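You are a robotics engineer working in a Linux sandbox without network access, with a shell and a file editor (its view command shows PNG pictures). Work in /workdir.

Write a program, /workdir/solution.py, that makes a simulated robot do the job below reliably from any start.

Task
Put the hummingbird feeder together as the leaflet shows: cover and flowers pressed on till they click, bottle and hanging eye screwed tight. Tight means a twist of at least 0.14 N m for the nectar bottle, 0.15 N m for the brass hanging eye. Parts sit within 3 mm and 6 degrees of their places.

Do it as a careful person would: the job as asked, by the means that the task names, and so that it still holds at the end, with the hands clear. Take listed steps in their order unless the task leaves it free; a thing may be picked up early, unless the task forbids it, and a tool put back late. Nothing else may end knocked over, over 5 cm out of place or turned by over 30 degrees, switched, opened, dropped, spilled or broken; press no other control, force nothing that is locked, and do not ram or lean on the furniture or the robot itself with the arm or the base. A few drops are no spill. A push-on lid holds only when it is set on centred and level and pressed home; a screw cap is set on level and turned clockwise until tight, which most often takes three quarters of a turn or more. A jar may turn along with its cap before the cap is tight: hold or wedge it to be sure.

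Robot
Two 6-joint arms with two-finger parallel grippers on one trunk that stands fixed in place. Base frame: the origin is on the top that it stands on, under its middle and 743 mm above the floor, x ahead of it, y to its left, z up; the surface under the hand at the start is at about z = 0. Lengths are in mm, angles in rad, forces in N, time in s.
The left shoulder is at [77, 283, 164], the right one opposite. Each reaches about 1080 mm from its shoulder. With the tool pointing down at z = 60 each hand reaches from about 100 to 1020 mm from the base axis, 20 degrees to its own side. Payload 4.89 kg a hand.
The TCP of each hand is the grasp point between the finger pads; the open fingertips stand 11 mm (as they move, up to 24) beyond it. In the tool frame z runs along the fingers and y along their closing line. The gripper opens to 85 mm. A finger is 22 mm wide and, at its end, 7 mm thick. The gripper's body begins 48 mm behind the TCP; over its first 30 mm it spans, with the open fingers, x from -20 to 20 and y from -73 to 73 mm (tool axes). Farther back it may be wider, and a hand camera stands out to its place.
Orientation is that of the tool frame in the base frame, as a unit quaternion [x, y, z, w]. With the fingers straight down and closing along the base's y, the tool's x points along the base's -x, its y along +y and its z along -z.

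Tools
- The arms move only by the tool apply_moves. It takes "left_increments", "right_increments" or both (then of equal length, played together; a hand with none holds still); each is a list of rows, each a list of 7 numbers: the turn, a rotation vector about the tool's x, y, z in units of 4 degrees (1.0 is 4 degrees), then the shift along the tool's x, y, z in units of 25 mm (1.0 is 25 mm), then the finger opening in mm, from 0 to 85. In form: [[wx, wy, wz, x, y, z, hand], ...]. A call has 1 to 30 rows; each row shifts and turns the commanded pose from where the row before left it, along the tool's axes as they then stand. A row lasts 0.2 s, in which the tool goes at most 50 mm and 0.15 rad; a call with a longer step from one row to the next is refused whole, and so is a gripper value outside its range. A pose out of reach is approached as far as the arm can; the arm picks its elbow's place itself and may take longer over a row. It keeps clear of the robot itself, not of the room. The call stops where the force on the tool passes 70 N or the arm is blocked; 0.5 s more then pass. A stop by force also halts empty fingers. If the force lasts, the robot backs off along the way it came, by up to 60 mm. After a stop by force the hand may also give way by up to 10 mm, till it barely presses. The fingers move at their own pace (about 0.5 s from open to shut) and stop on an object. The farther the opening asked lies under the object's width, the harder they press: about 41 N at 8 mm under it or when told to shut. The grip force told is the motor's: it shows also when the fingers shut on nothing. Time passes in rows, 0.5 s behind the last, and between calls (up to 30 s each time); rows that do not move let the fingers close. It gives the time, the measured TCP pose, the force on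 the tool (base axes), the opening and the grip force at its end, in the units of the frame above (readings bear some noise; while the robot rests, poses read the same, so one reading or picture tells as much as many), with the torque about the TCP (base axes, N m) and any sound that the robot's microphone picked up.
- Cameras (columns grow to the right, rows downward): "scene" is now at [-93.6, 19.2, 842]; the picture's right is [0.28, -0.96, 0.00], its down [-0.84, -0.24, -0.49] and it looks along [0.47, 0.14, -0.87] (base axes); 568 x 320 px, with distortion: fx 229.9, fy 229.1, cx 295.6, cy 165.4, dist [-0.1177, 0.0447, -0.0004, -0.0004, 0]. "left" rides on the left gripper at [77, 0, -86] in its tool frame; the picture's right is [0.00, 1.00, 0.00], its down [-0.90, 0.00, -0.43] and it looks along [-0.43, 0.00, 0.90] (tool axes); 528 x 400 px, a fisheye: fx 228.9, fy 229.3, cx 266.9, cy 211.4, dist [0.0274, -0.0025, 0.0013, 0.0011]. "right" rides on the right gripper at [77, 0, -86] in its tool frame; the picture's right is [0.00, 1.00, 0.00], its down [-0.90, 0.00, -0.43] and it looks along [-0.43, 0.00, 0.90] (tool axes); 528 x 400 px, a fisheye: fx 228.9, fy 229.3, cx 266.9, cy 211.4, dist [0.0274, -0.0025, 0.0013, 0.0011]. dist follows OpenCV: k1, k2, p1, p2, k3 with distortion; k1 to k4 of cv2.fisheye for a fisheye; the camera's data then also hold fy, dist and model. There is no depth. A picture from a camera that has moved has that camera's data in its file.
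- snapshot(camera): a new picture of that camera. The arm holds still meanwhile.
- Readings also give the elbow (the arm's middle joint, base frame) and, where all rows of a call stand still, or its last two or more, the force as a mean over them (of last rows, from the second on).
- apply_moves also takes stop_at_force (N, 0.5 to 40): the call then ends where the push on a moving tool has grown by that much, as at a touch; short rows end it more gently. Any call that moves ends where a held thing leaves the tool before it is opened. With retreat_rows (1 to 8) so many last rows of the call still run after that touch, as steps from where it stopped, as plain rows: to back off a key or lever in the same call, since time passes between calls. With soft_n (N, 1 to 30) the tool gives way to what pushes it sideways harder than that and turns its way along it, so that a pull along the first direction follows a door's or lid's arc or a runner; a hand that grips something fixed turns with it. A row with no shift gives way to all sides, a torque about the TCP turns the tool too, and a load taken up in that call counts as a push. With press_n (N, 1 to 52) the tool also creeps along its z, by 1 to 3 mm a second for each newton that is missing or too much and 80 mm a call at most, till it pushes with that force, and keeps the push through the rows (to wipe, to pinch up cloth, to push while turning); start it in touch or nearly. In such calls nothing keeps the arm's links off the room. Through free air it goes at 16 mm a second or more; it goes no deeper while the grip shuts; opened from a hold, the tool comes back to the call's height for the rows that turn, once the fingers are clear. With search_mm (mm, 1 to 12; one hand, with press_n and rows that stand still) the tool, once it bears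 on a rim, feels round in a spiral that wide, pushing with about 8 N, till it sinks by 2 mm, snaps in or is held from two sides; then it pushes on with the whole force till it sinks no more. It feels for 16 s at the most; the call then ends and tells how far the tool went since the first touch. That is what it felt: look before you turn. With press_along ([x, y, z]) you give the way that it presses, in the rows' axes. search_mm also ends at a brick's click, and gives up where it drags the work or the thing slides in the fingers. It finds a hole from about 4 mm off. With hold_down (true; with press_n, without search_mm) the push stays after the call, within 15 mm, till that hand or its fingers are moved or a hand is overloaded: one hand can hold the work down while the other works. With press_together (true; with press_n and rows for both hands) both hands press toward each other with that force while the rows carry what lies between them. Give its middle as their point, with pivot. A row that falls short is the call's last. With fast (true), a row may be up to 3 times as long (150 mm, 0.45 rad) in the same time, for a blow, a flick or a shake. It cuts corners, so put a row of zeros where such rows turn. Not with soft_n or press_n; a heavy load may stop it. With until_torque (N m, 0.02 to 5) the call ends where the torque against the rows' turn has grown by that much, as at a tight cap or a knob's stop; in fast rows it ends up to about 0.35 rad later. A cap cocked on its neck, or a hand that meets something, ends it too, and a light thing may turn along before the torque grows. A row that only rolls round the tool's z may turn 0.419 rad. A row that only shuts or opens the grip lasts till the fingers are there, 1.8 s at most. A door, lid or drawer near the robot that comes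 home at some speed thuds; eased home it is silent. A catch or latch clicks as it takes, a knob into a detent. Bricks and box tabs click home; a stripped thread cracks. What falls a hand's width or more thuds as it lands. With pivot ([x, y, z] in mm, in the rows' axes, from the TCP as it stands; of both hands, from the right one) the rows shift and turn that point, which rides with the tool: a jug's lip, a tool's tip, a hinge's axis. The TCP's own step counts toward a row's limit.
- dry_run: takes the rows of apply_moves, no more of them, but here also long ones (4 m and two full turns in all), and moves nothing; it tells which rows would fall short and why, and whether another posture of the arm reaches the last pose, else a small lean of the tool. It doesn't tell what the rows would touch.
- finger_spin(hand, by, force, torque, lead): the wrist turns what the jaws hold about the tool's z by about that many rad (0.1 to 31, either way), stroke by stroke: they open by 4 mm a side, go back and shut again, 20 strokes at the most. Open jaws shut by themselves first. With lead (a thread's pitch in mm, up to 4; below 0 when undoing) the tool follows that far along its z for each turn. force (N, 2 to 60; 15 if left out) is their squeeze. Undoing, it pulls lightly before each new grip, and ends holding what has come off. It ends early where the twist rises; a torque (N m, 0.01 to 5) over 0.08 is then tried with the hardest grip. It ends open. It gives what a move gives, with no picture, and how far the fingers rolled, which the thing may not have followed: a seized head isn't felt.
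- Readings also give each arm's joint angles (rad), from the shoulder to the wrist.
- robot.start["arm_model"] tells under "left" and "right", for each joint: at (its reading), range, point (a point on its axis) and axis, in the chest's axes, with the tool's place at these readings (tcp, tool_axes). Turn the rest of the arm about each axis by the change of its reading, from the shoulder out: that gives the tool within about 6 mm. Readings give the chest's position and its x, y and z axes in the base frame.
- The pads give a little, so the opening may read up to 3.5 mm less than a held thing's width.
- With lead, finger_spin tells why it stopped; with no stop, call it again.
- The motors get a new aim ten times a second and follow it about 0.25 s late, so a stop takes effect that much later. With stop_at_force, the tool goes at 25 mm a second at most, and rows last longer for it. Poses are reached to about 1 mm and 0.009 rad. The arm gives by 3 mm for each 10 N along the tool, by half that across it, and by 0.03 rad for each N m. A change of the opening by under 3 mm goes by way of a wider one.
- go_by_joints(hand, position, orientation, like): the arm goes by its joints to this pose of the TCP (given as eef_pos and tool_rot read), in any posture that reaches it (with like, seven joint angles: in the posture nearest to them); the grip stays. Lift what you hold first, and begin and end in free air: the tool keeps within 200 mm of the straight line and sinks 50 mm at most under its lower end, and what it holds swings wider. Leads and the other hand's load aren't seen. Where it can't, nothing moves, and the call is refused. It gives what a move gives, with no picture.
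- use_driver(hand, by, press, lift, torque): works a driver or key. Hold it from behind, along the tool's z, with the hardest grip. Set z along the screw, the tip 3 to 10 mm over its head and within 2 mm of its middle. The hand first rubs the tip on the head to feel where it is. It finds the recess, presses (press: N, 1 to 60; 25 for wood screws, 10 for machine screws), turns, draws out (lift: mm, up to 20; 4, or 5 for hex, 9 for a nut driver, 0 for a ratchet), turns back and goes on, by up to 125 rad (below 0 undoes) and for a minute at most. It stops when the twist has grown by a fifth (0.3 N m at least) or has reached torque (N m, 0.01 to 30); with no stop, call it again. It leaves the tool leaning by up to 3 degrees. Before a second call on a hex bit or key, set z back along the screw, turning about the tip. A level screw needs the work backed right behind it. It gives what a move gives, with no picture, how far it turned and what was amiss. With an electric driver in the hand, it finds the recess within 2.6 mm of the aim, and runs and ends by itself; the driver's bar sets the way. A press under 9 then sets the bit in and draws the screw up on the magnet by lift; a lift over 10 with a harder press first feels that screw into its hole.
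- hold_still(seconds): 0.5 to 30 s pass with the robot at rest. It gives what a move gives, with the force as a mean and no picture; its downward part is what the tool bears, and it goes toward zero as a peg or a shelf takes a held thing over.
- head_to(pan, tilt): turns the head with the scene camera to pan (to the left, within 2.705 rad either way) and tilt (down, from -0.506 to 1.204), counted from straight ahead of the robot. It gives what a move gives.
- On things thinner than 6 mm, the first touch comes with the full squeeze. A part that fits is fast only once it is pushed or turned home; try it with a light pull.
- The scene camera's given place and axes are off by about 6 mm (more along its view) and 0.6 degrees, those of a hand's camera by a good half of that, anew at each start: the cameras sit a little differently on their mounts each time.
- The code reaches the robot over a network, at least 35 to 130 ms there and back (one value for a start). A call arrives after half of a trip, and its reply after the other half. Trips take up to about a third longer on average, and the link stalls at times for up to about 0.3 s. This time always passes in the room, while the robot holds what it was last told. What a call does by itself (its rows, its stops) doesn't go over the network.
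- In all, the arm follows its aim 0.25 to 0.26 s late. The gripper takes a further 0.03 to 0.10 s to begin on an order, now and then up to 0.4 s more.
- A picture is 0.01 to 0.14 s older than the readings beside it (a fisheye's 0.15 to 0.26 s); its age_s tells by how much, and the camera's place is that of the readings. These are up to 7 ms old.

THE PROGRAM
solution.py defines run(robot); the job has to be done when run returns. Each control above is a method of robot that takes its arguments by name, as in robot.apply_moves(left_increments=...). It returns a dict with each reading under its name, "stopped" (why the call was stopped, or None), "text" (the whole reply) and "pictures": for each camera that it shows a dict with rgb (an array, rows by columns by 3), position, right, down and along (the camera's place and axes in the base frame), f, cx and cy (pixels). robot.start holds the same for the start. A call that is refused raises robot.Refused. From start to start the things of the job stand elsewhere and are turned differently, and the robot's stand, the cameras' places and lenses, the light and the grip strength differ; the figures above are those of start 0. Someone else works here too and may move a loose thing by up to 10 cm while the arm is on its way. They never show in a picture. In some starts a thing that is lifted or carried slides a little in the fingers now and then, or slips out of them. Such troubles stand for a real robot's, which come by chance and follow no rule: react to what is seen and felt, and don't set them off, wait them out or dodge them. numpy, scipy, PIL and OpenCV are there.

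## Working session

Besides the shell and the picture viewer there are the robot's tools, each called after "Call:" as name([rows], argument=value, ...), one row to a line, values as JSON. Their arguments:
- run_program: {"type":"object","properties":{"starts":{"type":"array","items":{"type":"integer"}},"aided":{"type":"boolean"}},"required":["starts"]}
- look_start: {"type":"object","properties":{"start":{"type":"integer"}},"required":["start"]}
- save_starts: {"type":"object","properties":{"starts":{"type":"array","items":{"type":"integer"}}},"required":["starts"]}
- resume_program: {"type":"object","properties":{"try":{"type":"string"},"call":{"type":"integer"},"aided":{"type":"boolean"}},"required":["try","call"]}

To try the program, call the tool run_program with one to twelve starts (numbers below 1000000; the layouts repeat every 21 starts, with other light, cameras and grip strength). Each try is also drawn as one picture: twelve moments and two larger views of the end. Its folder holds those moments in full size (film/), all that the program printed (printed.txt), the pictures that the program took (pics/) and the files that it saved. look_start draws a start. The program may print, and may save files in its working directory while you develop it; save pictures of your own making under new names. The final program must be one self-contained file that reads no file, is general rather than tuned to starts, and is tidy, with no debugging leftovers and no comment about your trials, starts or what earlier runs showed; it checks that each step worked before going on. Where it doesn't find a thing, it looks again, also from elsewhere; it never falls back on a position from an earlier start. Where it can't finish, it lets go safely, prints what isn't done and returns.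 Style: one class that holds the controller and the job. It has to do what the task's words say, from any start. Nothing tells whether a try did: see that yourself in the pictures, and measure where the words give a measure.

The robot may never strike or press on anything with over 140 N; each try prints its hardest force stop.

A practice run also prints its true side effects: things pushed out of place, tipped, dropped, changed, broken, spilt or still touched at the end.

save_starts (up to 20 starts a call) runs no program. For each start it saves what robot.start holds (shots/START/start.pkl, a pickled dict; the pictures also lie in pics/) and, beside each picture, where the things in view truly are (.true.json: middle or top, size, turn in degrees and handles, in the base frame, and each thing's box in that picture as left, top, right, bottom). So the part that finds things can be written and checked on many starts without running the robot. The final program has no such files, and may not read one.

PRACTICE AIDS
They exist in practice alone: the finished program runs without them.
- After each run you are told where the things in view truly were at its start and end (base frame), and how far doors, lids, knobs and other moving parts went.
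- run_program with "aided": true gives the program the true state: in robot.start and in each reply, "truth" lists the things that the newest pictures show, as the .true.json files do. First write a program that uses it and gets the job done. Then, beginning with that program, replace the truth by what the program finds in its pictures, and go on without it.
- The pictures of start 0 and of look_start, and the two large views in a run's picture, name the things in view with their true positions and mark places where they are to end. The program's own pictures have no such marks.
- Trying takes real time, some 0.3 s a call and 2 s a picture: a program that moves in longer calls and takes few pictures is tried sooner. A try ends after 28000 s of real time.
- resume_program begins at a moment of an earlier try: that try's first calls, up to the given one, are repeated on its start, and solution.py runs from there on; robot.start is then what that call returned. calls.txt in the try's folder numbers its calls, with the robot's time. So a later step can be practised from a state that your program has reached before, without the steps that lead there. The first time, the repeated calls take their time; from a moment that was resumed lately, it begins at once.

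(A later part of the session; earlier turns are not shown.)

```bash
cd /workdir; cat src/d_arm.py src/e_vision.py
```

```text
# ---------------------------------------------------------------- arms

SIDE, OTHER = {"left": 1.0, "right": -1.0}, {"left": "right", "right": "left"}
UPPER_ARM, FOREARM, WRIST_OFFSET, WRIST_LINK, TOOL_LENGTH = 425.0, 392.0, 134.0, 100.0, 242.0
ROLL_LIMIT, PARKING_RADIUS, PARKING_HEIGHT = 2.95, 490.0, 540.0
CAMERA = frame([77.0, 0.0, -86.2], np.array([[0, 1, 0], [-0.9026, 0, -0.4305], [-0.4305, 0, 0.9026]]).T)
CAMERA_SLANT = 0.445
MAST = np.array([[0, 0, -20, 0, 0, 20, 48], [-95, 0, 100, 60, 0, 100, 30], [0, 0, 100, -160, 0, 840, 20]], float)


def fingertip(opening):
    """How far the fingertips stand beyond the TCP at this opening."""
    return float(np.sqrt(57.5 ** 2 - (opening / 2 - 5.7) ** 2) - 33.0)


def hand_balls(opening):
    """The gripper and its camera as balls (x, y, z, radius) in the tool frame."""
    tip, half = fingertip(opening), opening / 2
    balls = [(0, 0, -68, 22), (0, 0, -100, 40), (80, 0, -97, 20), (55, 0, -112, 15), (-45, 0, -100, 21)]
    for side in (-1, 1):
        balls += [(x, side * (half + 3.5), tip - z, 3.5) for x in (-7.5, 0, 7.5) for z in (3.5, 10)]
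        balls += [(x, side * (half + 5), tip - z, 5.5) for x in (-5.5, 5.5) for z in (18, 28)]
        balls += [(0, side * (half + 13), tip - 42, 14), (0, side * (half + 16), tip - 58, 17),
                  (0, side * (38 + half / 3), -68, 22), (0, side * 30, -75, 24)]
    return np.array(balls, float)


def arm_plane(shoulder, side, position, tool_z):
    """Forward and inward directions of the arm's plane and the direction of the last wrist link."""
    reach = position - TOOL_LENGTH * tool_z - shoulder
    radius = np.maximum(np.hypot(reach[..., 0], reach[..., 1]), WRIST_OFFSET + 1e-3)
    azimuth = np.arctan2(reach[..., 1], reach[..., 0]) + side * np.arcsin(WRIST_OFFSET / radius)
    forward, inward = heading(azimuth), heading(azimuth - side * np.pi / 2)
    return forward, inward, side * np.cross(inward, tool_z)


def roll_of(shoulder, side, poses):
    """Angle of the last joint, counted anticlockwise from above when the fingers point down."""
    tool_x, tool_z = poses[..., :3, 0], poses[..., :3, 2]
    link = unit(arm_plane(shoulder, side, poses[..., :3, 3], tool_z)[2])
    return np.arctan2((np.cross(link, tool_x) * tool_z).sum(-1), -(link * tool_x).sum(-1))


def poses_with_roll(shoulder, side, position, tool_z, roll):
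    link = unit(arm_plane(shoulder, side, position, tool_z)[2])
    tool_x = np.cross(tool_z, link) * np.sin(roll)[:, None] - link * np.cos(roll)[:, None]
    poses = np.tile(np.eye(4), (len(roll), 1, 1))
    poses[:, :3] = np.stack([tool_x, np.cross(tool_z, tool_x), tool_z, position], -1)
    return poses


def arm_links(shoulder, side, poses):
    """Elbow-up solution for each pose: the links as capsules (end, end, radius), and if it exists."""
    position, tool_z = poses[:, :3, 3], poses[:, :3, 2]
    forward, inward, link = arm_plane(shoulder, side, position, tool_z)
    wrist3 = position - TOOL_LENGTH * tool_z
    wrist2 = wrist3 - WRIST_LINK * unit(link)
    wrist1 = wrist2 - (WRIST_OFFSET - 7) * inward
    out, up = ((wrist1 - shoulder) * forward).sum(-1), wrist1[:, 2] - shoulder[2]
    bend = np.arccos(np.clip((out ** 2 + up ** 2 - UPPER_ARM ** 2 - FOREARM ** 2) / (2 * UPPER_ARM * FOREARM), -1, 1))
    pitch = np.arctan2(out, up) - np.arctan2(FOREARM * np.sin(bend), UPPER_ARM + FOREARM * np.cos(bend))
    elbow = shoulder + UPPER_ARM * (np.sin(pitch)[:, None] * forward + np.cos(pitch)[:, None] * UP)
    wrist_angle = pitch + bend + np.arctan2(link[:, 2], (link * forward).sum(-1))
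    exists = ((np.linalg.norm((wrist3 - shoulder)[:, :2], axis=1) > WRIST_OFFSET + 25) & (bend > 0.35) & (bend < 2.8)
              & (pitch > -1.3) & (wrist_angle > -0.9) & (wrist_angle < 4.4) & (forward[:, 0] > -0.97)
              & (np.linalg.norm(link, axis=1) > 0.4) & (abs(roll_of(shoulder, side, poses)) < ROLL_LIMIT))
    top = np.broadcast_to(shoulder, position.shape)
    links = [(top - 150 * UP, top + 10 * UP, 68), (top, top + 150 * inward, 64),
             (top + 138 * inward, elbow + 138 * inward, 52), (elbow + 150 * inward, elbow, 62),
             (elbow + 7 * inward, wrist1, 46), (wrist1 - 15 * inward, wrist2, 44),
             (wrist2 - 20 * unit(link), wrist3, 44), (wrist3 - 10 * tool_z, position - 120 * tool_z, 42)]
    return np.stack([np.column_stack([a, b, np.full(len(a), r)]) for a, b, r in links], 1), exists


def link_balls(links):
    steps = np.linspace(0, 1, 8)[:, None]
    centres = links[..., None, :3] * (1 - steps) + links[..., None, 3:6] * steps
    radii = np.broadcast_to(links[..., None, 6:], centres.shape[:-1] + (1,))
    return np.concatenate([centres, radii], -1).reshape(links.shape[:-2] + (-1, 4))


def placed_balls(poses, balls):
    centres = np.einsum("nij,kj->nki", poses[:, :3, :3], balls[:, :3]) + poses[:, None, :3, 3]
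    return np.concatenate([centres, np.broadcast_to(balls[:, 3:], centres.shape[:2] + (1,))], -1)


def capsule_room(balls, capsules):
    """Least room between the balls (n, k, 4) and the capsules ((n,) m, 7), for each n."""
    start, span = capsules[..., None, :, :3], capsules[..., None, :, 3:6] - capsules[..., None, :, :3]
    offset = balls[:, :, None, :3] - start
    along = np.clip((offset * span).sum(-1) / ((span * span).sum(-1) + 1e-9), 0, 1)
    room = np.linalg.norm(offset - along[..., None] * span, axis=-1) - capsules[..., None, :, 6] - balls[:, :, 3:]
    return room.min((1, 2))



def straight(start, end, step=20.0, swing=0.12):
    """Poses along the straight way between two frames, the first left out."""
    shift, rotation = end[:3, 3] - start[:3, 3], turn_vector(end[:3, :3] @ start[:3, :3].T)
    count = int(max(np.linalg.norm(shift) / step, np.linalg.norm(rotation) / swing)) + 1
    return np.array([frame(start[:3, 3] + shift * part, turn(rotation * part) @ start[:3, :3])
                     for part in np.arange(1, count + 1) / count])


def swept(shoulder, side, corners, step):
    """Poses along legs that are even in radius, bearing, height, roll and lean, eased at each corner."""
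    def poses_at(rows):
        position = shoulder * [1, 1, 0] + rows[:, :1] * heading(rows[:, 1]) + rows[:, 2:3] * UP
        return poses_with_roll(shoulder, side, position, unit(rows[:, 4:]), rows[:, 3])

    legs = [corners[:1]]
    for a, b in zip(corners[:-1], corners[1:]):
        trial = poses_at(np.linspace(a, b, 9))
        shifts = np.linalg.norm(np.diff(trial[:, :3, 3], axis=0), axis=1)
        swings = Rotation.from_matrix(trial[1:, :3, :3] @ trial[:-1, :3, :3].transpose(0, 2, 1)).magnitude()
        length = 8 * max(shifts.max() / step, swings.max() / 0.125)
        if length > 0.01:
            pace = np.array([0.3, 0.6] + [1.0] * int(max(np.ceil(length - 1.8), 0)) + [0.6, 0.3, 0.0])
            legs.append(a + np.cumsum(pace)[:, None] / pace.sum() * (b - a))
    return poses_at(np.vstack(legs))


def routes(shoulder, side, start, goal, step):
    """Ways between two poses, the shortest first: direct, over a height, and drawn in or out."""
    ends = []
    for pose in (start, goal):
        reach = pose[:3, 3] - shoulder
        ends.append([np.hypot(*reach[:2]), np.arctan2(reach[1], reach[0]), pose[2, 3], roll_of(shoulder, side, pose),
                     *pose[:3, 2]])
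    a, b = np.array(ends)
    yield swept(shoulder, side, np.array([a, b]), step)
    top = max(a[2], b[2])
    for radius, height in itertools.product((None, a[0], b[0], 300, 480, 600), top + np.array([0, 40, 90, 160, 260, 360])):
        corners = np.array([a, a, a, b, b, b])
        corners[1:5, 2] = height
        if radius:
            corners[2:4, 0] = radius
        yield swept(shoulder, side, corners, step)


def view_poses(target, distance, slant):
    """Tool poses all round a point, with the hand's camera aimed at it, slant from straight down."""
    all_axes = [fingers_down(yaw, slant - CAMERA_SLANT) for yaw in np.arange(24) * np.pi / 12]
    return np.array([frame(target - axes @ (distance * CAMERA[:3, 2] + CAMERA[:3, 3]), axes) for axes in all_axes])


# ---------------------------------------------------------------- finding things by colour

# Hue from, hue to (degrees), least and most saturation, with the table taken as white.
COLOURS = {"red": (-16, 11, 0.42, 2), "copper": (11, 25, 0.42, 2), "wood": (21, 35, 0.45, 2), "yellow": (35, 62, 0.4, 2),
           "brass": (34, 62, 0.36, 2), "green": (85, 190, 0.16, 2), "pink": (-70, 9, 0.14, 0.68), "ink": (-20, 30, 0.3, 2)}
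# Spots (across, up) on the leaflet's face: the green dish, the big round roof, other drawings; blank paper.
SPOTS = [(-155, 185), (103, 40), (-52, 198), (52, 183), (-153, 128), (-52, 118), (-100, 52), (-100, 25), (-52, 91)]
BLANKS = [(155, 120), (0, 40), (-165, 40), (48, 35), (160, 40), (-103, 122), (0, 120), (105, 110), (112, 195), (-50, 45)]
SIGHT_STEPS = np.concatenate([np.geomspace(2, 60, 16), np.arange(75, 300, 15), np.arange(300, 800, 40)])


def develop(view):
    """Adds hue, saturation and value against the table's white, brightness against the table nearby, and edge tones."""
    pixels = view["rgb"][::4, ::4][view["table"]] + 1.0
    plain = pixels[np.log(pixels).std(1) < 0.2]
    plain = plain[plain.mean(1) > 0.6 * np.percentile(plain.mean(1), 80)] if len(plain) > 50 else np.full((1, 3), 160.0)
    balanced = cv2.GaussianBlur(view["rgb"], (0, 0), 0.6) / np.median(plain, 0).astype(np.float32)
    _, saturation, value = view["hsv"] = cv2.split(cv2.cvtColor(balanced, cv2.COLOR_RGB2HSV))
    grey = (saturation < 0.3) * view["free"] + 1e-4
    nearby = cv2.GaussianBlur(value * grey, (0, 0), 7) / cv2.GaussianBlur(grey, (0, 0), 7)
    view["bright"] = np.clip((value / (nearby + 1e-3) - 0.7) / 0.25, 0, 1)
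    view["tones"] = balanced @ np.array([[0.17, 0.17, 0.17], [1, -1, 0], [0.5, 0.5, -1]], np.float32).T
    return view


def evidence(view, colour):
    """How much each pixel looks like this colour, from 0 to 1."""
    if colour not in view:
        (hue, saturation, value), (first, last, least, most) = view["hsv"], COLOURS[colour]
        inside = (last - first) / 2 - abs(wrap(hue - (first + last) / 2, 360))
        steps = [inside / 6, (saturation - least) / (0.6 * least), (most - saturation) / 0.15, (value - 0.14) / 0.08]
        shade = {"yellow": 0.7 + 0.3 * view["bright"], "brass": 1 - 0.45 * view["bright"]}.get(colour, 1)
        view[colour] = (np.clip(np.min(steps, axis=0) + 0.5, 0, 1) * shade * view["free"]).astype(np.float32)
    return view[colour]


def hidden(points, camera, things, slack=-0.7):
    """Which points lie behind one of these things, as seen from the camera."""
    span = camera - points
    reach = np.minimum(SIGHT_STEPS / np.linalg.norm(span, axis=-1, keepdims=True), 0.9)
    ray = points[..., None, :] + reach[..., None] * span[..., None, :]
    blocked = np.zeros(points.shape[:-1], bool)
    for thing in things:
        blocked |= (distance_to(thing.kind, apply(inverse(thing.pose), ray), False) < slack).any(-1)
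    return blocked


def in_sight(view, points, things=()):
    camera, pixels = view["pose"][:3, 3], project(view, points)
    framed = ((pixels > 3) & (pixels < np.array(view["free"].shape[::-1]) - 4)).all(-1)
    framed &= unit(points - camera) @ view["pose"][:3, 2] > (0.43 if view["hand"] else 0.5)
    framed &= sample(view["depth"], pixels) > np.linalg.norm(points - camera, axis=-1)
    return framed & ~behind_fingers(view, points) & ~hidden(points, camera, things)


def window(view, kind, pose):
    """The colours round a thing's place in a picture, enlarged or shrunk to a handy size."""
    middle, radius = apply(pose, extent(kind)[0]), extent(kind)[1]
    distance = np.linalg.norm(middle - view["pose"][:3, 3])
    zoom = 20 / (view["focal"][0] * radius / distance)
    corner = project(view, middle) - 40 / zoom
    pixels = np.stack(np.meshgrid(np.arange(80), np.arange(80)), -1) / zoom + corner
    free = uncovered(view, pixels, distance)
    colours = {colour: free * sample(evidence(view, colour), pixels) for colour in dict(solids(kind))}
    return dict(view=view, corner=corner, zoom=zoom, colours=colours, any=np.max(list(colours.values()), axis=0),
                free=free, weight=min(1.0, 12 * radius / distance))


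def likeness(windows, kind, pose, doubt=0.0):
    """Overlap of a thing's outline with its colours, averaged over the views in which it shows."""
    total, weights, clouds = 0.0, doubt + 1e-6, solids(kind)
    points = apply(pose, np.vstack([cloud for _, cloud in clouds]))
    for part in windows:
        pixels = np.round((project(part["view"], points) - part["corner"]) * part["zoom"] * 16).astype(np.int32)
        mask, first, colours = np.zeros((80, 80), np.uint8), 0, list(part["colours"])
        for colour, cloud in clouds:
            cv2.fillConvexPoly(mask, cv2.convexHull(pixels[first:first + len(cloud)]), 1 + colours.index(colour), shift=4)
            first += len(cloud)
        around = (cv2.dilate(mask, np.ones((9, 9), np.uint8)) > 0) & (mask == 0)
        area = part["free"][mask > 0].sum()
        inside = sum(part["colours"][colour][mask == 1 + number].sum() for number, colour in enumerate(colours))
        weight = part["weight"] * area / max(np.count_nonzero(mask), 1)
        total += weight * (inside / (area + 1e-6) - part["any"][around].sum() / (part["free"][around].sum() + 1))
        weights += weight
    return total / weights


def climb(score, start, steps, halvings=3):
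    """Pattern search for a peak of the score. Gives its height and its place."""
    place, steps = np.array(start, float), np.diag(steps)
    best = score(place)
    for _ in range(halvings + 1):
        for _ in range(6):
            before = best
            for step in steps:
                for trial in (place + step, place - step):
                    value = score(trial)
                    if value > best:
                        best, place = value, trial
                        break
            if best == before:
                break
        steps = steps / 2
    return best, place


def blobs(view, colour, height, smallest, largest):
    """Places at this height of the patches of a colour whose thickness is right, as radii in mm."""
    depth = cv2.GaussianBlur(cv2.distanceTransform((evidence(view, colour) > 0.3).astype(np.uint8), cv2.DIST_L2, 3), (0, 0), 0.8)
    rows, columns = np.nonzero((depth >= cv2.dilate(depth, np.ones((7, 7), np.uint8))) & (depth > 0.55))
    points = at_height(view, np.column_stack([columns, rows]), height)
    radius = depth[rows, columns] * np.linalg.norm(points - view["pose"][:3, 3], axis=1) / view["focal"][0]
    return points[(radius > smallest) & (radius < largest) & (np.hypot(points[:, 0] - 200, points[:, 1] - 100) < 720)]


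def resting(kind, middle, tilt, bearing, spin=0.0, floor=0.0):
    """Pose of a thing that rests on the floor with its middle over this place and its axis tipped towards a bearing."""
    axes = turn(UP * bearing) @ turn([0, tilt, 0]) @ turn(UP * spin)
    lowest = min((cloud @ axes[2]).min() for _, cloud in solids(kind))
    return frame([*(middle[:2] - axes[:2] @ extent(kind)[0]), floor - lowest], axes)


def candidates(kind, views, things, tilts=(0.0,), near=None):
    """Places where the views agree on a thing of this kind, the likeliest first, as (score, pose)."""
    colour, height, radius = SHAPES[kind]["blob"]
    seeds = []
    for seed in np.vstack([blobs(view, colour, min(height, radius) if any(tilts) else height, 0.25 * radius, 1.7 * radius)
                           for view in views]):
        wanted = near is None or np.linalg.norm(seed[:2] - near[:2]) < 150
        if wanted and all(np.linalg.norm(seed - other) > 0.6 * radius for other in seeds):
            seeds.append(seed)
    starts = []
    sights = np.array([in_sight(view, np.reshape(seeds, (-1, 3)), things) for view in views]).T if seeds else []
    for seed, sight in zip(seeds, sights):
        windows = [window(view, kind, resting(kind, seed, tilts[0], 0.0)) for view, shows in zip(views, sight) if shows]
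        doubt = 0.5 * np.mean([part["weight"] for part in windows] or [1]) * (len(views) > 2)
        for tilt in tilts:
            count = 8 if kind in ("block", "eye") or 0 < tilt < 3 else 1
            score, bearing = max((likeness(windows, kind, resting(kind, seed, tilt, bearing, SPIN_AT_REST), doubt), bearing)
                                 for bearing in np.arange(count) * np.pi / (4 if tilt else 8))
            starts.append((score, windows, doubt, tilt, [*seed[:2], bearing], count > 1))
    found = []
    for _, windows, doubt, tilt, start, turns in sorted(starts, key=lambda start: -start[0])[:4 if radius > 30 else 10]:
        def pose_at(place):
            return resting(kind, place, tilt, place[2] if turns else 0.0, SPIN_AT_REST)
        score, place = climb(lambda place: likeness(windows, kind, pose_at(place), doubt), start[:2 + turns],
                             [0.3 * radius, 0.3 * radius, 0.2][:2 + turns])
        found.append((score, pose_at(place)))
    kept = []
    for score, pose in sorted(found, key=lambda entry: -entry[0]):
        if all(np.linalg.norm(middle_of(kind, pose) - middle_of(kind, other)) > 1.5 * radius for _, other in kept):
            kept.append((score, pose))
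    return kept


def find_leaflet(views):
    """The leaflet's pose by the drawings on its face, and the share of them that agrees."""
    flat = np.array(SPOTS + BLANKS, float)
    face = np.column_stack([flat[:, 0], LEAFLET_SLOPE * flat[:, 1] - LEAFLET[1], flat[:, 1]])
    maps = [{colour: cv2.GaussianBlur(evidence(view, colour), (0, 0), 1.5) for colour in ("ink", "green")} for view in views]

    def score(places):
        places = np.reshape(places, (-1, 3))
        across, back = heading(places[:, 2])[:, None], heading(places[:, 2] + np.pi / 2)[:, None]
        points = (places * [1, 1, 0])[:, None] + face[:, :1] * across + face[:, 1:2] * back + face[:, 2:] * UP
        total, seen = np.zeros((2,) + points.shape[:2])
        for view, colours in zip(views, maps):
            pixels = project(view, points)
            facing = unit(view["pose"][:3, 3] - points[:, 1]) * (LEAFLET_SLOPE * UP - back[:, 0])
            shows = uncovered(view, pixels, np.linalg.norm(points - view["pose"][:3, 3], axis=-1))
            shows *= facing.sum(1, keepdims=True) > 0.25
            value = sample(colours["ink"], pixels)
            value[:, 0] = sample(colours["green"], pixels[:, :1])[:, 0]
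            total, seen = total + shows * value, seen + shows
        share = total / (seen + 0.3)
        return share[:, :len(SPOTS)].mean(1) - 1.5 * share[:, len(SPOTS):].mean(1)

    disc = face[1]
    anchors = np.vstack([blobs(view, "ink", disc[2], 10, 40) for view in views] + [np.zeros((1, 3))])
    yaws = np.arange(72) * np.pi / 36
    offsets = disc[0] * heading(yaws) + disc[1] * heading(yaws + np.pi / 2)
    places = ((anchors[:, None] - offsets) * [1, 1, 0] + yaws[:, None] * UP).reshape(-1, 3)
    best, place = max((climb(lambda place: score(place)[0], start, [6, 6, 0.04], 2)
                       for start in places[np.argsort(-score(places))[:3]]), key=lambda entry: entry[0])
    return best, frame([*place[:2], 0], turn(UP * place[2]))
```

```bash
cd /workdir; cat src/f_edges.py src/g1_motion.py src/g2_seeing.py
```

```text
# ---------------------------------------------------------------- measuring things by their edges

def nearest_edges(view, pixels, normals, reach):
    """For each pixel, how far along its normal the likeliest edge lies, and how clear that edge is (0 to 1)."""
    offsets = np.arange(-reach - 1.5, reach + 1.6, 0.5)
    tones = sample(view["tones"], pixels[:, None] + offsets[:, None] * normals[:, None])
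    change, offsets = np.linalg.norm(tones[:, 4:] - tones[:, :-4], axis=-1), offsets[2:-2]
    before, here, after = change[:, :-2], change[:, 1:-1], change[:, 2:]
    merit = np.sqrt(here) * ((here >= before) & (here > after)) * np.exp(-(offsets[1:-1] / reach) ** 2)
    pick = np.arange(len(pixels)), merit.argmax(1)
    fraction = 0.25 * (after - before)[pick] / np.maximum((2 * here - before - after)[pick], 1e-6)
    return offsets[1:-1][pick[1]] + np.clip(fraction, -0.3, 0.3), np.clip(here[pick] / 0.12, 0, 1) ** 2 * (merit[pick] > 0)


def pixel_rates(view, points, normals, pivot):
    """How fast points move along their normals in the picture, for each shift along and turn about the pivot's axes."""
    axes = pivot[:3, :3].T
    moves = np.concatenate([np.broadcast_to(axes, (len(points), 3, 3)), np.cross(axes, (points - pivot[:3, 3])[:, None])], 1)
    return ((project(view, points[:, None] + 1e-4 * moves) - project(view, points)[:, None]) * normals[:, None]).sum(-1) * 1e4


def fit_edges(views, groups, scene, camera_spread=None, reaches=(5, 3, 2, 1.5)):
    """Moves groups of things until their edges lie on those in the views. Gives the share of edges that agrees.

    A group is (things, pivot, spread): it moves as one, by shifts along and turns about the pivot's axes that are
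    about as large as the six spreads. With camera_spread the views' one camera is corrected too.
    """
    spread = np.concatenate([group[2] for group in groups] + [camera_spread or np.zeros(6)]) + 1e-6
    moved, sights, agreement = np.zeros(len(spread)), [], 0.0
    for view, (number, (members, pivot, _)) in itertools.product(views, enumerate(groups)):
        for thing in members:
            points, tangents = edges_of(thing.kind, apply(inverse(thing.pose), view["pose"][:3, 3]))
            shows = in_sight(view, apply(thing.pose, points), [thing] + [other for other in scene if other is not thing])
            if shows.sum() > 4:
                sights.append((view, number, pivot, thing, points[shows], tangents[shows]))
    for reach in reaches if sights else ():
        rates, misses, weights = [], [], []
        for view, number, pivot, thing, local, tangents in sights:
            points = apply(thing.pose, local)
            pixels = project(view, points)
            normals = unit(project(view, apply(thing.pose, local + 0.1 * tangents)) - pixels)[:, ::-1] * [1, -1]
            rate = np.zeros((len(points), len(spread)))
            rate[:, 6 * number:6 * number + 6] = pixel_rates(view, points, normals, pivot)
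            rate[:, -6:] = -pixel_rates(view, points, normals, view["pose"])
            for series, value in zip((rates, misses, weights), (rate, *nearest_edges(view, pixels, normals, reach))):
                series.append(value)
        rates, misses, weights = np.vstack(rates) * spread, np.concatenate(misses), np.concatenate(weights)
        step = np.zeros(len(spread))
        for scale in np.array([0.7, 0.4, 0.3, 0.3]) * reach:
            trusted = rates.T * weights / (1 + ((misses - rates @ step) / scale) ** 2) ** 2
            step = np.linalg.solve(trusted @ rates + np.eye(len(spread)), trusted @ misses - moved)
        moved += step
        agreement = np.mean((weights > 0.1) & (abs(misses - rates @ step) < 0.8))
        steps = (step * spread).reshape(-1, 6)
        for (members, pivot, _), motion in zip(groups, steps):
            for thing in members:
                thing.pose = pivot @ nudge(motion) @ inverse(pivot) @ thing.pose
        for view in views:
            view["pose"] = view["pose"] @ nudge(steps[-1])
    return agreement


# ---------------------------------------------------------------- the job

class FeederJob:
    """Drives the robot and puts the feeder together, one arm at a time."""

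    def __init__(self, robot):
        self.robot, self.reading = robot, robot.start
        self.shoulder = {hand: np.add(robot.start["chest position"], robot.start["arm_model"][hand]["point"][0])
                         for hand in HANDS}
        self.command = dict.fromkeys(HANDS, 85.0)
        self.correction = dict.fromkeys(HANDS + ("scene",), np.eye(4))
        self.calibrated = set()
        self.things = []
        self.held = None
        self.sounds = []

    # ------------------------------------------------------------ readings and plain moves

    def call(self, control, **arguments):
        self.reading = getattr(self.robot, control)(**arguments)
        for line in re.findall(r"heard: (.*)", self.reading["text"]):
            self.sounds += re.findall(r"[a-z]+", line)

    def tool(self, hand):
        return frame(self.reading[hand + "_eef_pos"], Rotation.from_quat(self.reading[hand + "_tool_rot"]).as_matrix())

    def width(self, hand):
        return self.reading[hand + "_opening"]

    def play(self, hand, poses, **options):
        """Goes through these poses, a row for each. Tells whether the move was stopped."""
        for first in range(0, len(poses), 30):
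            before, rows = self.tool(hand), []
            if first and np.linalg.norm((poses[first - 1] - before)[:3, 3]) > 6:
                before = poses[first - 1]
            for pose in poses[first:first + 30]:
                step, before = inverse(before) @ pose, pose
                rows.append([*map(float, turn_vector(step[:3, :3]) / np.radians(4)), *map(float, step[:3, 3] / 25),
                             float(self.command[hand])])
            self.call("apply_moves", **{hand + "_increments": rows}, **options)
            if self.reading["stopped"]:
                return True
        return False

    def move(self, hand, pose, step=20.0, **options):
        return self.play(hand, [*straight(self.tool(hand), pose, step), pose], **options)

    def settle(self, hand, pose, within=0.6):
        """Corrects the hand until its measured pose is the one asked for."""
        for _ in range(4):
            error = inverse(self.tool(hand)) @ pose
            if np.linalg.norm(error[:3, 3]) < within and np.linalg.norm(turn_vector(error[:3, :3])) < 0.012 * within / 0.6:
                return
            self.move(hand, pose, 10.0)

    def fingers(self, hand, opening):
        self.command[hand] = float(np.clip(opening, 0, 85))
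        self.call("apply_moves", **{hand + "_increments": [[0.0] * 6 + [self.command[hand]]]})

    # ------------------------------------------------------------ keeping clear

    def of_kind(self, kind):
        return [thing for thing in self.things if thing.kind == kind]

    def bulk(self, hand, opening=None):
        """The hand and what it holds, as balls in the tool frame."""
        balls = hand_balls(min(self.width(hand), 85) if opening is None else opening)
        if self.held and self.held.hand == hand:
            points = apply(self.held.in_hand, np.vstack([cloud[::3] for _, cloud in solids(self.held.kind)]))
            balls = np.vstack([balls, np.column_stack([points, np.zeros(len(points))])])
        return balls

    def room_from_things(self, balls, ignore=()):
        """Least distance of each set of balls from the table and the things on it."""
        room = (balls[..., 2] - balls[..., 3]).min(-1)
        for thing in self.things:
            if thing is not self.held and thing not in ignore:
                distance = distance_to(thing.kind, apply(inverse(thing.pose), balls[..., :3])) - balls[..., 3]
                room = np.minimum(room, distance.min(-1) - (8 if thing.kind == "leaflet" else 0))
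        return room

    def room_for_arm(self, hand, poses, balls):
        """What is left of the margins that the arm keeps from itself, the mast, the things and the wall."""
        links, exists = arm_links(self.shoulder[hand], SIDE[hand], poses)
        arm, tool = link_balls(links[:, 2:]), placed_balls(poses, balls)
        wrist = np.concatenate([link_balls(links[:, 5:]), tool], 1)
        whole = np.concatenate([arm, tool], 1)
        rooms = [np.where(exists, 1e3, -1e3), capsule_room(wrist, links[:, :3]) - 36, capsule_room(whole, MAST) - 34,
                 capsule_room(tool, links[:, 3:5]) - 30, self.room_from_things(arm[:, 16:]) - 20]
        for leaflet in self.of_kind("leaflet"):
            local, base = (apply(inverse(leaflet.pose), points) for points in (whole[..., :3], self.shoulder[hand]))
            wall = base[1] + 72 if base[1] > -130 else 120 + 0.33 * abs(local[..., 0])
            rooms.append((wall - local[..., 1] - whole[..., 3]).min(-1))
        return np.min(rooms, axis=0)

    def room(self, hand, poses, margin=18.0, opening=None, ignore=()):
        balls = self.bulk(hand, opening)
        return np.minimum(self.room_for_arm(hand, poses, balls),
                          self.room_from_things(placed_balls(poses, balls), ignore) - margin)

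    def capsules(self, hand, pose):
        """An arm with its hand, as capsules."""
        balls = placed_balls(pose[None], np.array([[0, 0, -20, 62], [0, 0, -75, 76], [75, 0, -100, 28]], float))[0]
        links = arm_links(self.shoulder[hand], SIDE[hand], pose[None])[0][0]
        return np.vstack([links, np.column_stack([balls[:, :3], balls])])

    def room_from_other(self, hand, poses, other_pose):
        links = arm_links(self.shoulder[hand], SIDE[hand], poses)[0]
        balls = np.concatenate([link_balls(links[:, 2:]), placed_balls(poses, self.bulk(hand)[::2])], 1)
        return capsule_room(balls, self.capsules(OTHER[hand], other_pose)) - 38

    def parking(self, hand):
        """High poses in which an arm may wait, the nearest first."""
        bearings = SIDE[hand] * np.array([0.0, -0.45, 0.4, 0.85, 1.3] if self.of_kind("leaflet") else [0.0, -0.45])
        position = self.shoulder[hand] * [1, 1, 0] + PARKING_RADIUS * heading(bearings) + PARKING_HEIGHT * UP
        poses = poses_with_roll(self.shoulder[hand], SIDE[hand], position, np.tile(-UP, (len(bearings), 1)), 0 * bearings)
        poses = poses[self.room(hand, poses) >= 0]
        return sorted(poses, key=lambda pose: gap(pose, self.tool(hand))) or [self.tool(hand)]

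    def workable(self, hand, poses, margin=18.0, opening=None, ignore=()):
        """Room at these poses, given that the other arm may be parked wherever it suits."""
        room = self.room(hand, poses, margin, opening, ignore)
        good = room >= 0
        if good.any():
            apart = np.max([self.room_from_other(hand, poses[good], pose) for pose in self.parking(OTHER[hand])], axis=0)
            room[good] = np.where(apart < 0, apart, room[good])
        return room

    def route(self, hand, goal, other_pose):
        """The first way to the goal that is clear, or at least no tighter than its ends are."""
        step = 25.0 if self.held and self.held.hand == hand else 40.0
        for poses in routes(self.shoulder[hand], SIDE[hand], self.tool(hand), goal, step):
            room = np.minimum(self.room(hand, poses), self.room_from_other(hand, poses, other_pose))
            from_ends = np.linalg.norm(poses[:, None, :3, 3] - poses[[0, -1], :3, 3], axis=-1)
            if (room >= np.minimum(room[[0, -1]] - 1.5 + 0.1 * from_ends, 0).min(1)).all():
                return poses[1:]
        return None

    def travel(self, hand, goal, then=()):
        """Goes to a pose in free air, if there is a way. The other arm is parked clear of the poses that follow, too."""
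        other = OTHER[hand]
        for waiting in self.parking(other):
            if self.room_from_other(hand, np.array([goal, *then]), waiting).min() < 0:
                continue
            way = self.route(hand, goal, waiting)
            parked = np.linalg.norm((waiting - self.tool(other))[:3, 3]) < 15
            way_out = [] if parked or way is None else self.route(other, waiting, self.tool(hand))
            if way is not None and way_out is not None:
                self.follow(other, way_out)
                self.follow(hand, way)
                return True
        return False

    def follow(self, hand, way):
        if len(way) and (self.play(hand, way) or np.linalg.norm((way[-1] - self.tool(hand))[:3, 3]) > 15):
            raise RuntimeError(f"the {hand} arm was held up on its way")
        if len(way) > 1 and np.linalg.norm((way[-1] - self.tool(hand))[:3, 3]) > 5:
            self.move(hand, way[-1])

    # ------------------------------------------------------------ seeing

    def look(self, camera):
        return self.view_of(camera, self.robot.snapshot(camera=camera)["pictures"][camera])

    def view_of(self, camera, picture):
        arms = [self.capsules(hand, self.tool(hand))[:7 if hand == camera else None] for hand in HANDS]
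        pole = np.linspace([0, 0, 100, 20], [-140, 0, 745, 20], 30)
        robot = np.vstack([link_balls(np.vstack([MAST[:2], *arms])), pole])
        gripper = () if camera == "scene" else (camera, self.tool(camera), min(self.width(camera), 85))
        return develop(make_view(picture, self.correction[camera], robot, *gripper))

    def look_at(self, hand, thing, height, distance, slant, roll=None):
        """Takes a picture of a thing, from the side that leaves the wrist nearest to this roll."""
        shoulder, target = self.shoulder[hand], thing.pose[:3, 3] + height * UP
        roll = roll_of(shoulder, SIDE[hand], self.tool(hand)) if roll is None else roll
        others = [other for other in self.things if gap(other.pose, thing.pose) > 12 and other is not self.held]
        for farther, flatter in ((0, 1), (50, 1), (50, 0.7), (140, 1), (140, 0.6), (260, 0.7)):
            poses = view_poses(target, distance + farther, slant * flatter)
            poses = poses[self.workable(hand, poses) >= 0]
            blocked = [hidden(target, (pose @ CAMERA)[:3, 3], others, slack=7.0) for pose in poses]
            cost = abs(roll_of(shoulder, SIDE[hand], poses) - roll) + 2.5 * np.array(blocked)
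            for pose in poses[np.argsort(cost)[:4]]:
                if self.travel(hand, pose):
                    return self.look(hand)
        raise RuntimeError(f"the {hand} hand gets no view of the {thing.kind}")
```

```bash
cd /workdir; cat dev.py build.sh x1.py t8.py t3.py pr.sh show.py
```

```text
import pickle,json,glob,os,sys,time
open('/workdir/v/all.py','w').write(''.join(open(f).read() for f in sorted(glob.glob('/workdir/src/*.py'))));exec(compile(open('/workdir/v/all.py').read(),'/workdir/v/all.py','exec'))
np.set_printoptions(precision=2,suppress=True,linewidth=170)
HEIGHT=dict(dish=30,cover=27,flower=21,bottle=192,roof=35,cup=28,eye=45,block=20,leaflet=265)
def truth_things(ts):
    out=[]
    for t in ts:
        k=t['name'].split()[-1]
        c=np.array(t['centre'],float)
        z=c[2]-HEIGHT[k]/2
        out.append(dict(kind=k,pose=frame([c[0],c[1],0 if abs(z)<.8 else z],turn(UP*np.radians(t['yaw']))),tilt=t['tilt'],centre=c))
    return out
JOB=FeederJob(SimpleNamespace(start=pickle.load(open('/workdir/shots/0/start.pkl','rb'))))
def view_from(pic,last,hand,corr=np.eye(4)):
    JOB.reading=last;JOB.correction[hand]=corr;return JOB.view_of(hand,pic)
def draw(v,things,im=None,sc=1):
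    im=cv2.resize(bgr(v),None,fx=sc,fy=sc,interpolation=cv2.INTER_CUBIC) if im is None else im
    for k,p in things:
        if k=='leaflet':P=wire(np.array([[-210,-96,0],[210,-96,0],[210,44,265],[-210,44,265],[-210,-96,0.]]),10)[0]
        elif k=='block':P=solids(k)[0][1]
        else:
            P=edges_of(k,apply(inverse(p),v['pose'][:3,3]))[0];P=P[~hidden(apply(p,P),v['pose'][:3,3],[SimpleNamespace(kind=k,pose=p)])]
        for q in (project(v,apply(p,P))+.5)*sc-.5:
            if abs(q).max()<1e4:cv2.circle(im,tuple(np.round(q).astype(int)),0 if sc<3 else 1,(255,255,0),-1)
    return im
def load(f,corr=np.eye(4)):
    d=pickle.load(open(f,'rb'));p=d['pic']
    hand=min(HANDS,key=lambda h:np.linalg.norm(np.subtract(d['last'][h+'_eef_pos'],p['position']))) if len(p['dist'])==4 else 'scene'
    v=view_from(p,d['last'],hand,corr);v['truth']=truth_things(d['truth'] or []);v['file']=f
    return v
def start_views(s):
    st=pickle.load(open(f'/workdir/shots/{s}/start.pkl','rb'));th={}
    for c in ['scene','left','right']:
        for t in json.load(open(f'/workdir/shots/{s}/pics/000_{c}.true.json'))['things']: th[(t['name'],tuple(t['centre']))]=t
    return [view_from(st['pictures'][c],st,c) for c in ['scene','left','right']],truth_things(th.values())
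def bgr(v): return np.clip(v['rgb'][:,:,::-1],0,255).astype(np.uint8)
def grid(ims,cols,out='/workdir/v/a.png'):
    h=max(i.shape[0] for i in ims);w=max(i.shape[1] for i in ims);rows=(len(ims)+cols-1)//cols
    M=np.zeros((h*rows,w*cols,3),np.uint8)
    for k,i in enumerate(ims):
        r,c=divmod(k,cols);M[r*h:r*h+i.shape[0],c*w:c*w+i.shape[1]]=i
    cv2.imwrite(out,M)
#!/bin/bash
# build.sh [tail.py]: solution.py from src (+ a development tail)
cd /workdir; cat src/*.py > solution.py; for t in "$@"; do cat $t >> solution.py; done

import pickle
SURVEY=[("right",540,-280,-1.2),("right",400,-50,0.0),("left",440,90,0.0),("left",540,560,-1.57)]
HEIGHT=dict(dish=30,cover=27,flower=21,bottle=192,roof=35,cup=28,eye=45,block=20,leaflet=265)
class Dev(FeederJob):
    n=0;tag='';seen={}
    def look(self,c):
        r=self.robot.snapshot(camera=c);Dev.n+=1
        for t in r['truth']: Dev.seen[(t['name'],tuple(np.round(t['centre'],-1)))]=t
        pickle.dump({'pic':r['pictures'][c],'last':{k:v for k,v in self.reading.items() if k!='pictures'},'truth':r['truth']},open(f'{Dev.n:02d}_{self.tag}_{c}.pkl','wb'))
def run(robot):
    j=Dev(robot);j.tag='survey'
    for h in HANDS:
        j.follow(h,j.route(h,j.parking(h)[0],j.tool(OTHER[h])))
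    j.look('scene')
    for h,x,y,yaw,lean in [('right',430,-200,0.2,-.2),('right',420,60,0.3,-.2),('right',130,-150,2.0,-.1)]:
        print(j.travel(h,frame([x,y,365],fingers_down(yaw,lean))),end=' ');j.look(h)
    def know():
      j.things=[]
      for i,t in enumerate(Dev.seen.values()):
        k=t['name'].split()[-1];c=t['centre']
        j.things.append(SimpleNamespace(name=i,kind=k,tilt=t['tilt'],pose=frame([c[0],c[1],0],turn(UP*np.radians(t['yaw'])))))
    know()
    for h,x,y,yaw,lean in [('left',420,230,-.2,-.2),('left',420,560,0.,-.2)]:
        ok=j.travel(h,frame([x,y,365],fingers_down(yaw,lean))) if j.room(h,frame([x,y,365],fingers_down(yaw,lean))[None])[0]>=0 else None
        print(ok,end=' ')
        if ok:j.look(h)
    know();pickle.dump(list(Dev.seen.values()),open('all.pk','wb'))
    fl=sorted(j.of_kind('flower'),key=lambda t:-t.tilt)
    todo=fl[:1]+j.of_kind('eye')+j.of_kind(['bottle','cup','roof','cover'][int(j.of_kind('dish')[0].pose[0,3])%4])
    for t in todo:
        h='left' if t.pose[1,3]>250 and t.pose[0,3]>280 and j.of_kind('leaflet')[0].pose[0,3]>0 else 'right'
        j.tag=t.kind;H=HEIGHT[t.kind]
        try:
            j.look_at(h,t,H/2,170+H/2+(40 if t.kind in('roof','cover') else 0),0.85,0.0);j.look_at(h,t,H/2,175+H/2,0.445,1.2)
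        except RuntimeError as e: print(t.kind,t.pose[:2,3],e)
    print(j.reading['t'])
exec(open('/workdir/dev.py').read())
SETS=pickle.load(open('v/sets.pk','rb'));ims=[]
for W,T in SETS[2:]:
    for k in ['flower','eye','cup','bottle','roof','cover']:
        A=[v for v in W if '_'+k in v['file']]
        for i in range(0,len(A)-1,2):
            V=A[i:i+2];t=min((t for t in T if t.kind==k),key=lambda t:np.linalg.norm(project(V[0],t.centre)-V[0]['centre']));t0=time.time()
            out=f"{V[0]['file'][5:17]} {k} tilt{t.tilt}"
            R=[]
            for tilt in (0.,)+SHAPES[k].get('tipped',()):
                C=[c for c in candidates(k,V,[o for o in T if o.kind in('leaflet',)],(tilt,),t.centre) if np.linalg.norm(middle_of(k,c[1])-t.centre)<20]
                if C:out+=f' {C[0][0]*100:.0f}';R.append(C[0])
                else:out+=' -'
            s,p=max(R,key=lambda c:c[0]);e0=middle_of(k,p)-t.centre
            th=SimpleNamespace(kind=k,pose=p)
            if k=='cover':th.pose=frame(p[:3,3],t.pose[:3,:3])
            a=fit_edges(V,[([th],frame(middle_of(k,p)),[2,2,0,0,0,.2])],[o for o in T if o is not t])
            print(out,f'-> {np.degrees(tilt_of(p)):.0f}',e0[:2].round(1),(middle_of(k,th.pose)-t.centre).round(1),f'agree {a:.2f} dyaw {np.degrees(wrap(yaw_of(th.pose)-yaw_of(t.pose),np.pi))*(k in("eye","cover")):.0f} {time.time()-t0:.1f}s')
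            if t.tilt:
                for v in V:
                    c=(project(v,t.centre)*4).astype(int);ims.append(draw(v,[(k,th.pose)],sc=4)[c[1]-110:c[1]+110,c[0]-110:c[0]+110])
grid(ims,8)
exec(open('/workdir/dev.py').read())
for d in sorted(glob.glob('runs/021_*')):
    if len(sys.argv)>1 and d.split('start')[1] not in sys.argv[1:]:continue
    t0=time.time();V=[load(f) for f in sorted(glob.glob(d+'/*survey*.pkl'))];T=truth_things(pickle.load(open(d+'/all.pk','rb')))
    s,p=find_leaflet(V);L=[t for t in T if t['kind']=='leaflet']
    out=f"{d[-2:]} leaf {s:.2f} "+(f"{gap(p,L[0]['pose']):.0f}mm {np.degrees(wrap(yaw_of(p)-yaw_of(L[0]['pose']))):.0f}d" if L else f"{p[:2,3]}{np.degrees(yaw_of(p)):.0f}")
    things=[SimpleNamespace(kind='leaflet',pose=p)]
    for k in ['dish','cover','roof','block','bottle','cup','flower','eye']:
        C=candidates(k,V,things);out+=f' |{k[:3]}'
        for s,p in C[:6 if k=='flower' else 2]:
            t=min(T,key=lambda t:np.linalg.norm(t['centre'][:2]-p[:2,3]));e=np.linalg.norm(t['centre'][:2]-p[:2,3])
            if s>.12:out+=f" {s*100:.0f}"+(f"({e:.0f})" if t['kind']==k and e<25 else '['+(t['kind'][:2] if e<40 else 'x')+']')
    print(out,f'{time.time()-t0:.0f}s')
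#!/bin/bash
# compact print of a run
d=$(ls -d /workdir/runs/${1}* | head -1)
sed 's/\] \[[-0-9., ]*\] F/] F/; s/the force on the tool changed by as much as was asked.*//; s/\.0\([],]\)/\1/g' $d/printed.txt | cut -c1-${2:-220}
import sys,pickle,cv2,numpy as np
# show.py out cols scale crop(x0,y0,x1,y1|all) pkls
out=sys.argv[1];cols=int(sys.argv[2]);sc=float(sys.argv[3]);crop=sys.argv[4]
ims=[]
for f in sys.argv[5:]:
    i=cv2.imread(f) if f.endswith('png') else pickle.load(open(f,'rb'))['pic']['rgb'][:,:,::-1].copy()
    if crop!='all':
        x0,y0,x1,y1=map(int,crop.split(','));i=i[y0:y1,x0:x1]
    i=cv2.resize(i,None,fx=sc,fy=sc,interpolation=cv2.INTER_CUBIC if sc>1 else cv2.INTER_AREA)
    cv2.putText(i,f.split('/')[-1],(3,14),0,0.5,(0,255,255),1);ims.append(i)
h=max(i.shape[0] for i in ims);w=max(i.shape[1] for i in ims)
rows=(len(ims)+cols-1)//cols
M=np.zeros((h*rows,w*cols,3),np.uint8)
for k,i in enumerate(ims):
    r,c=divmod(k,cols);M[r*h:r*h+i.shape[0],c*w:c*w+i.shape[1]]=i
cv2.imwrite(out,M)
```

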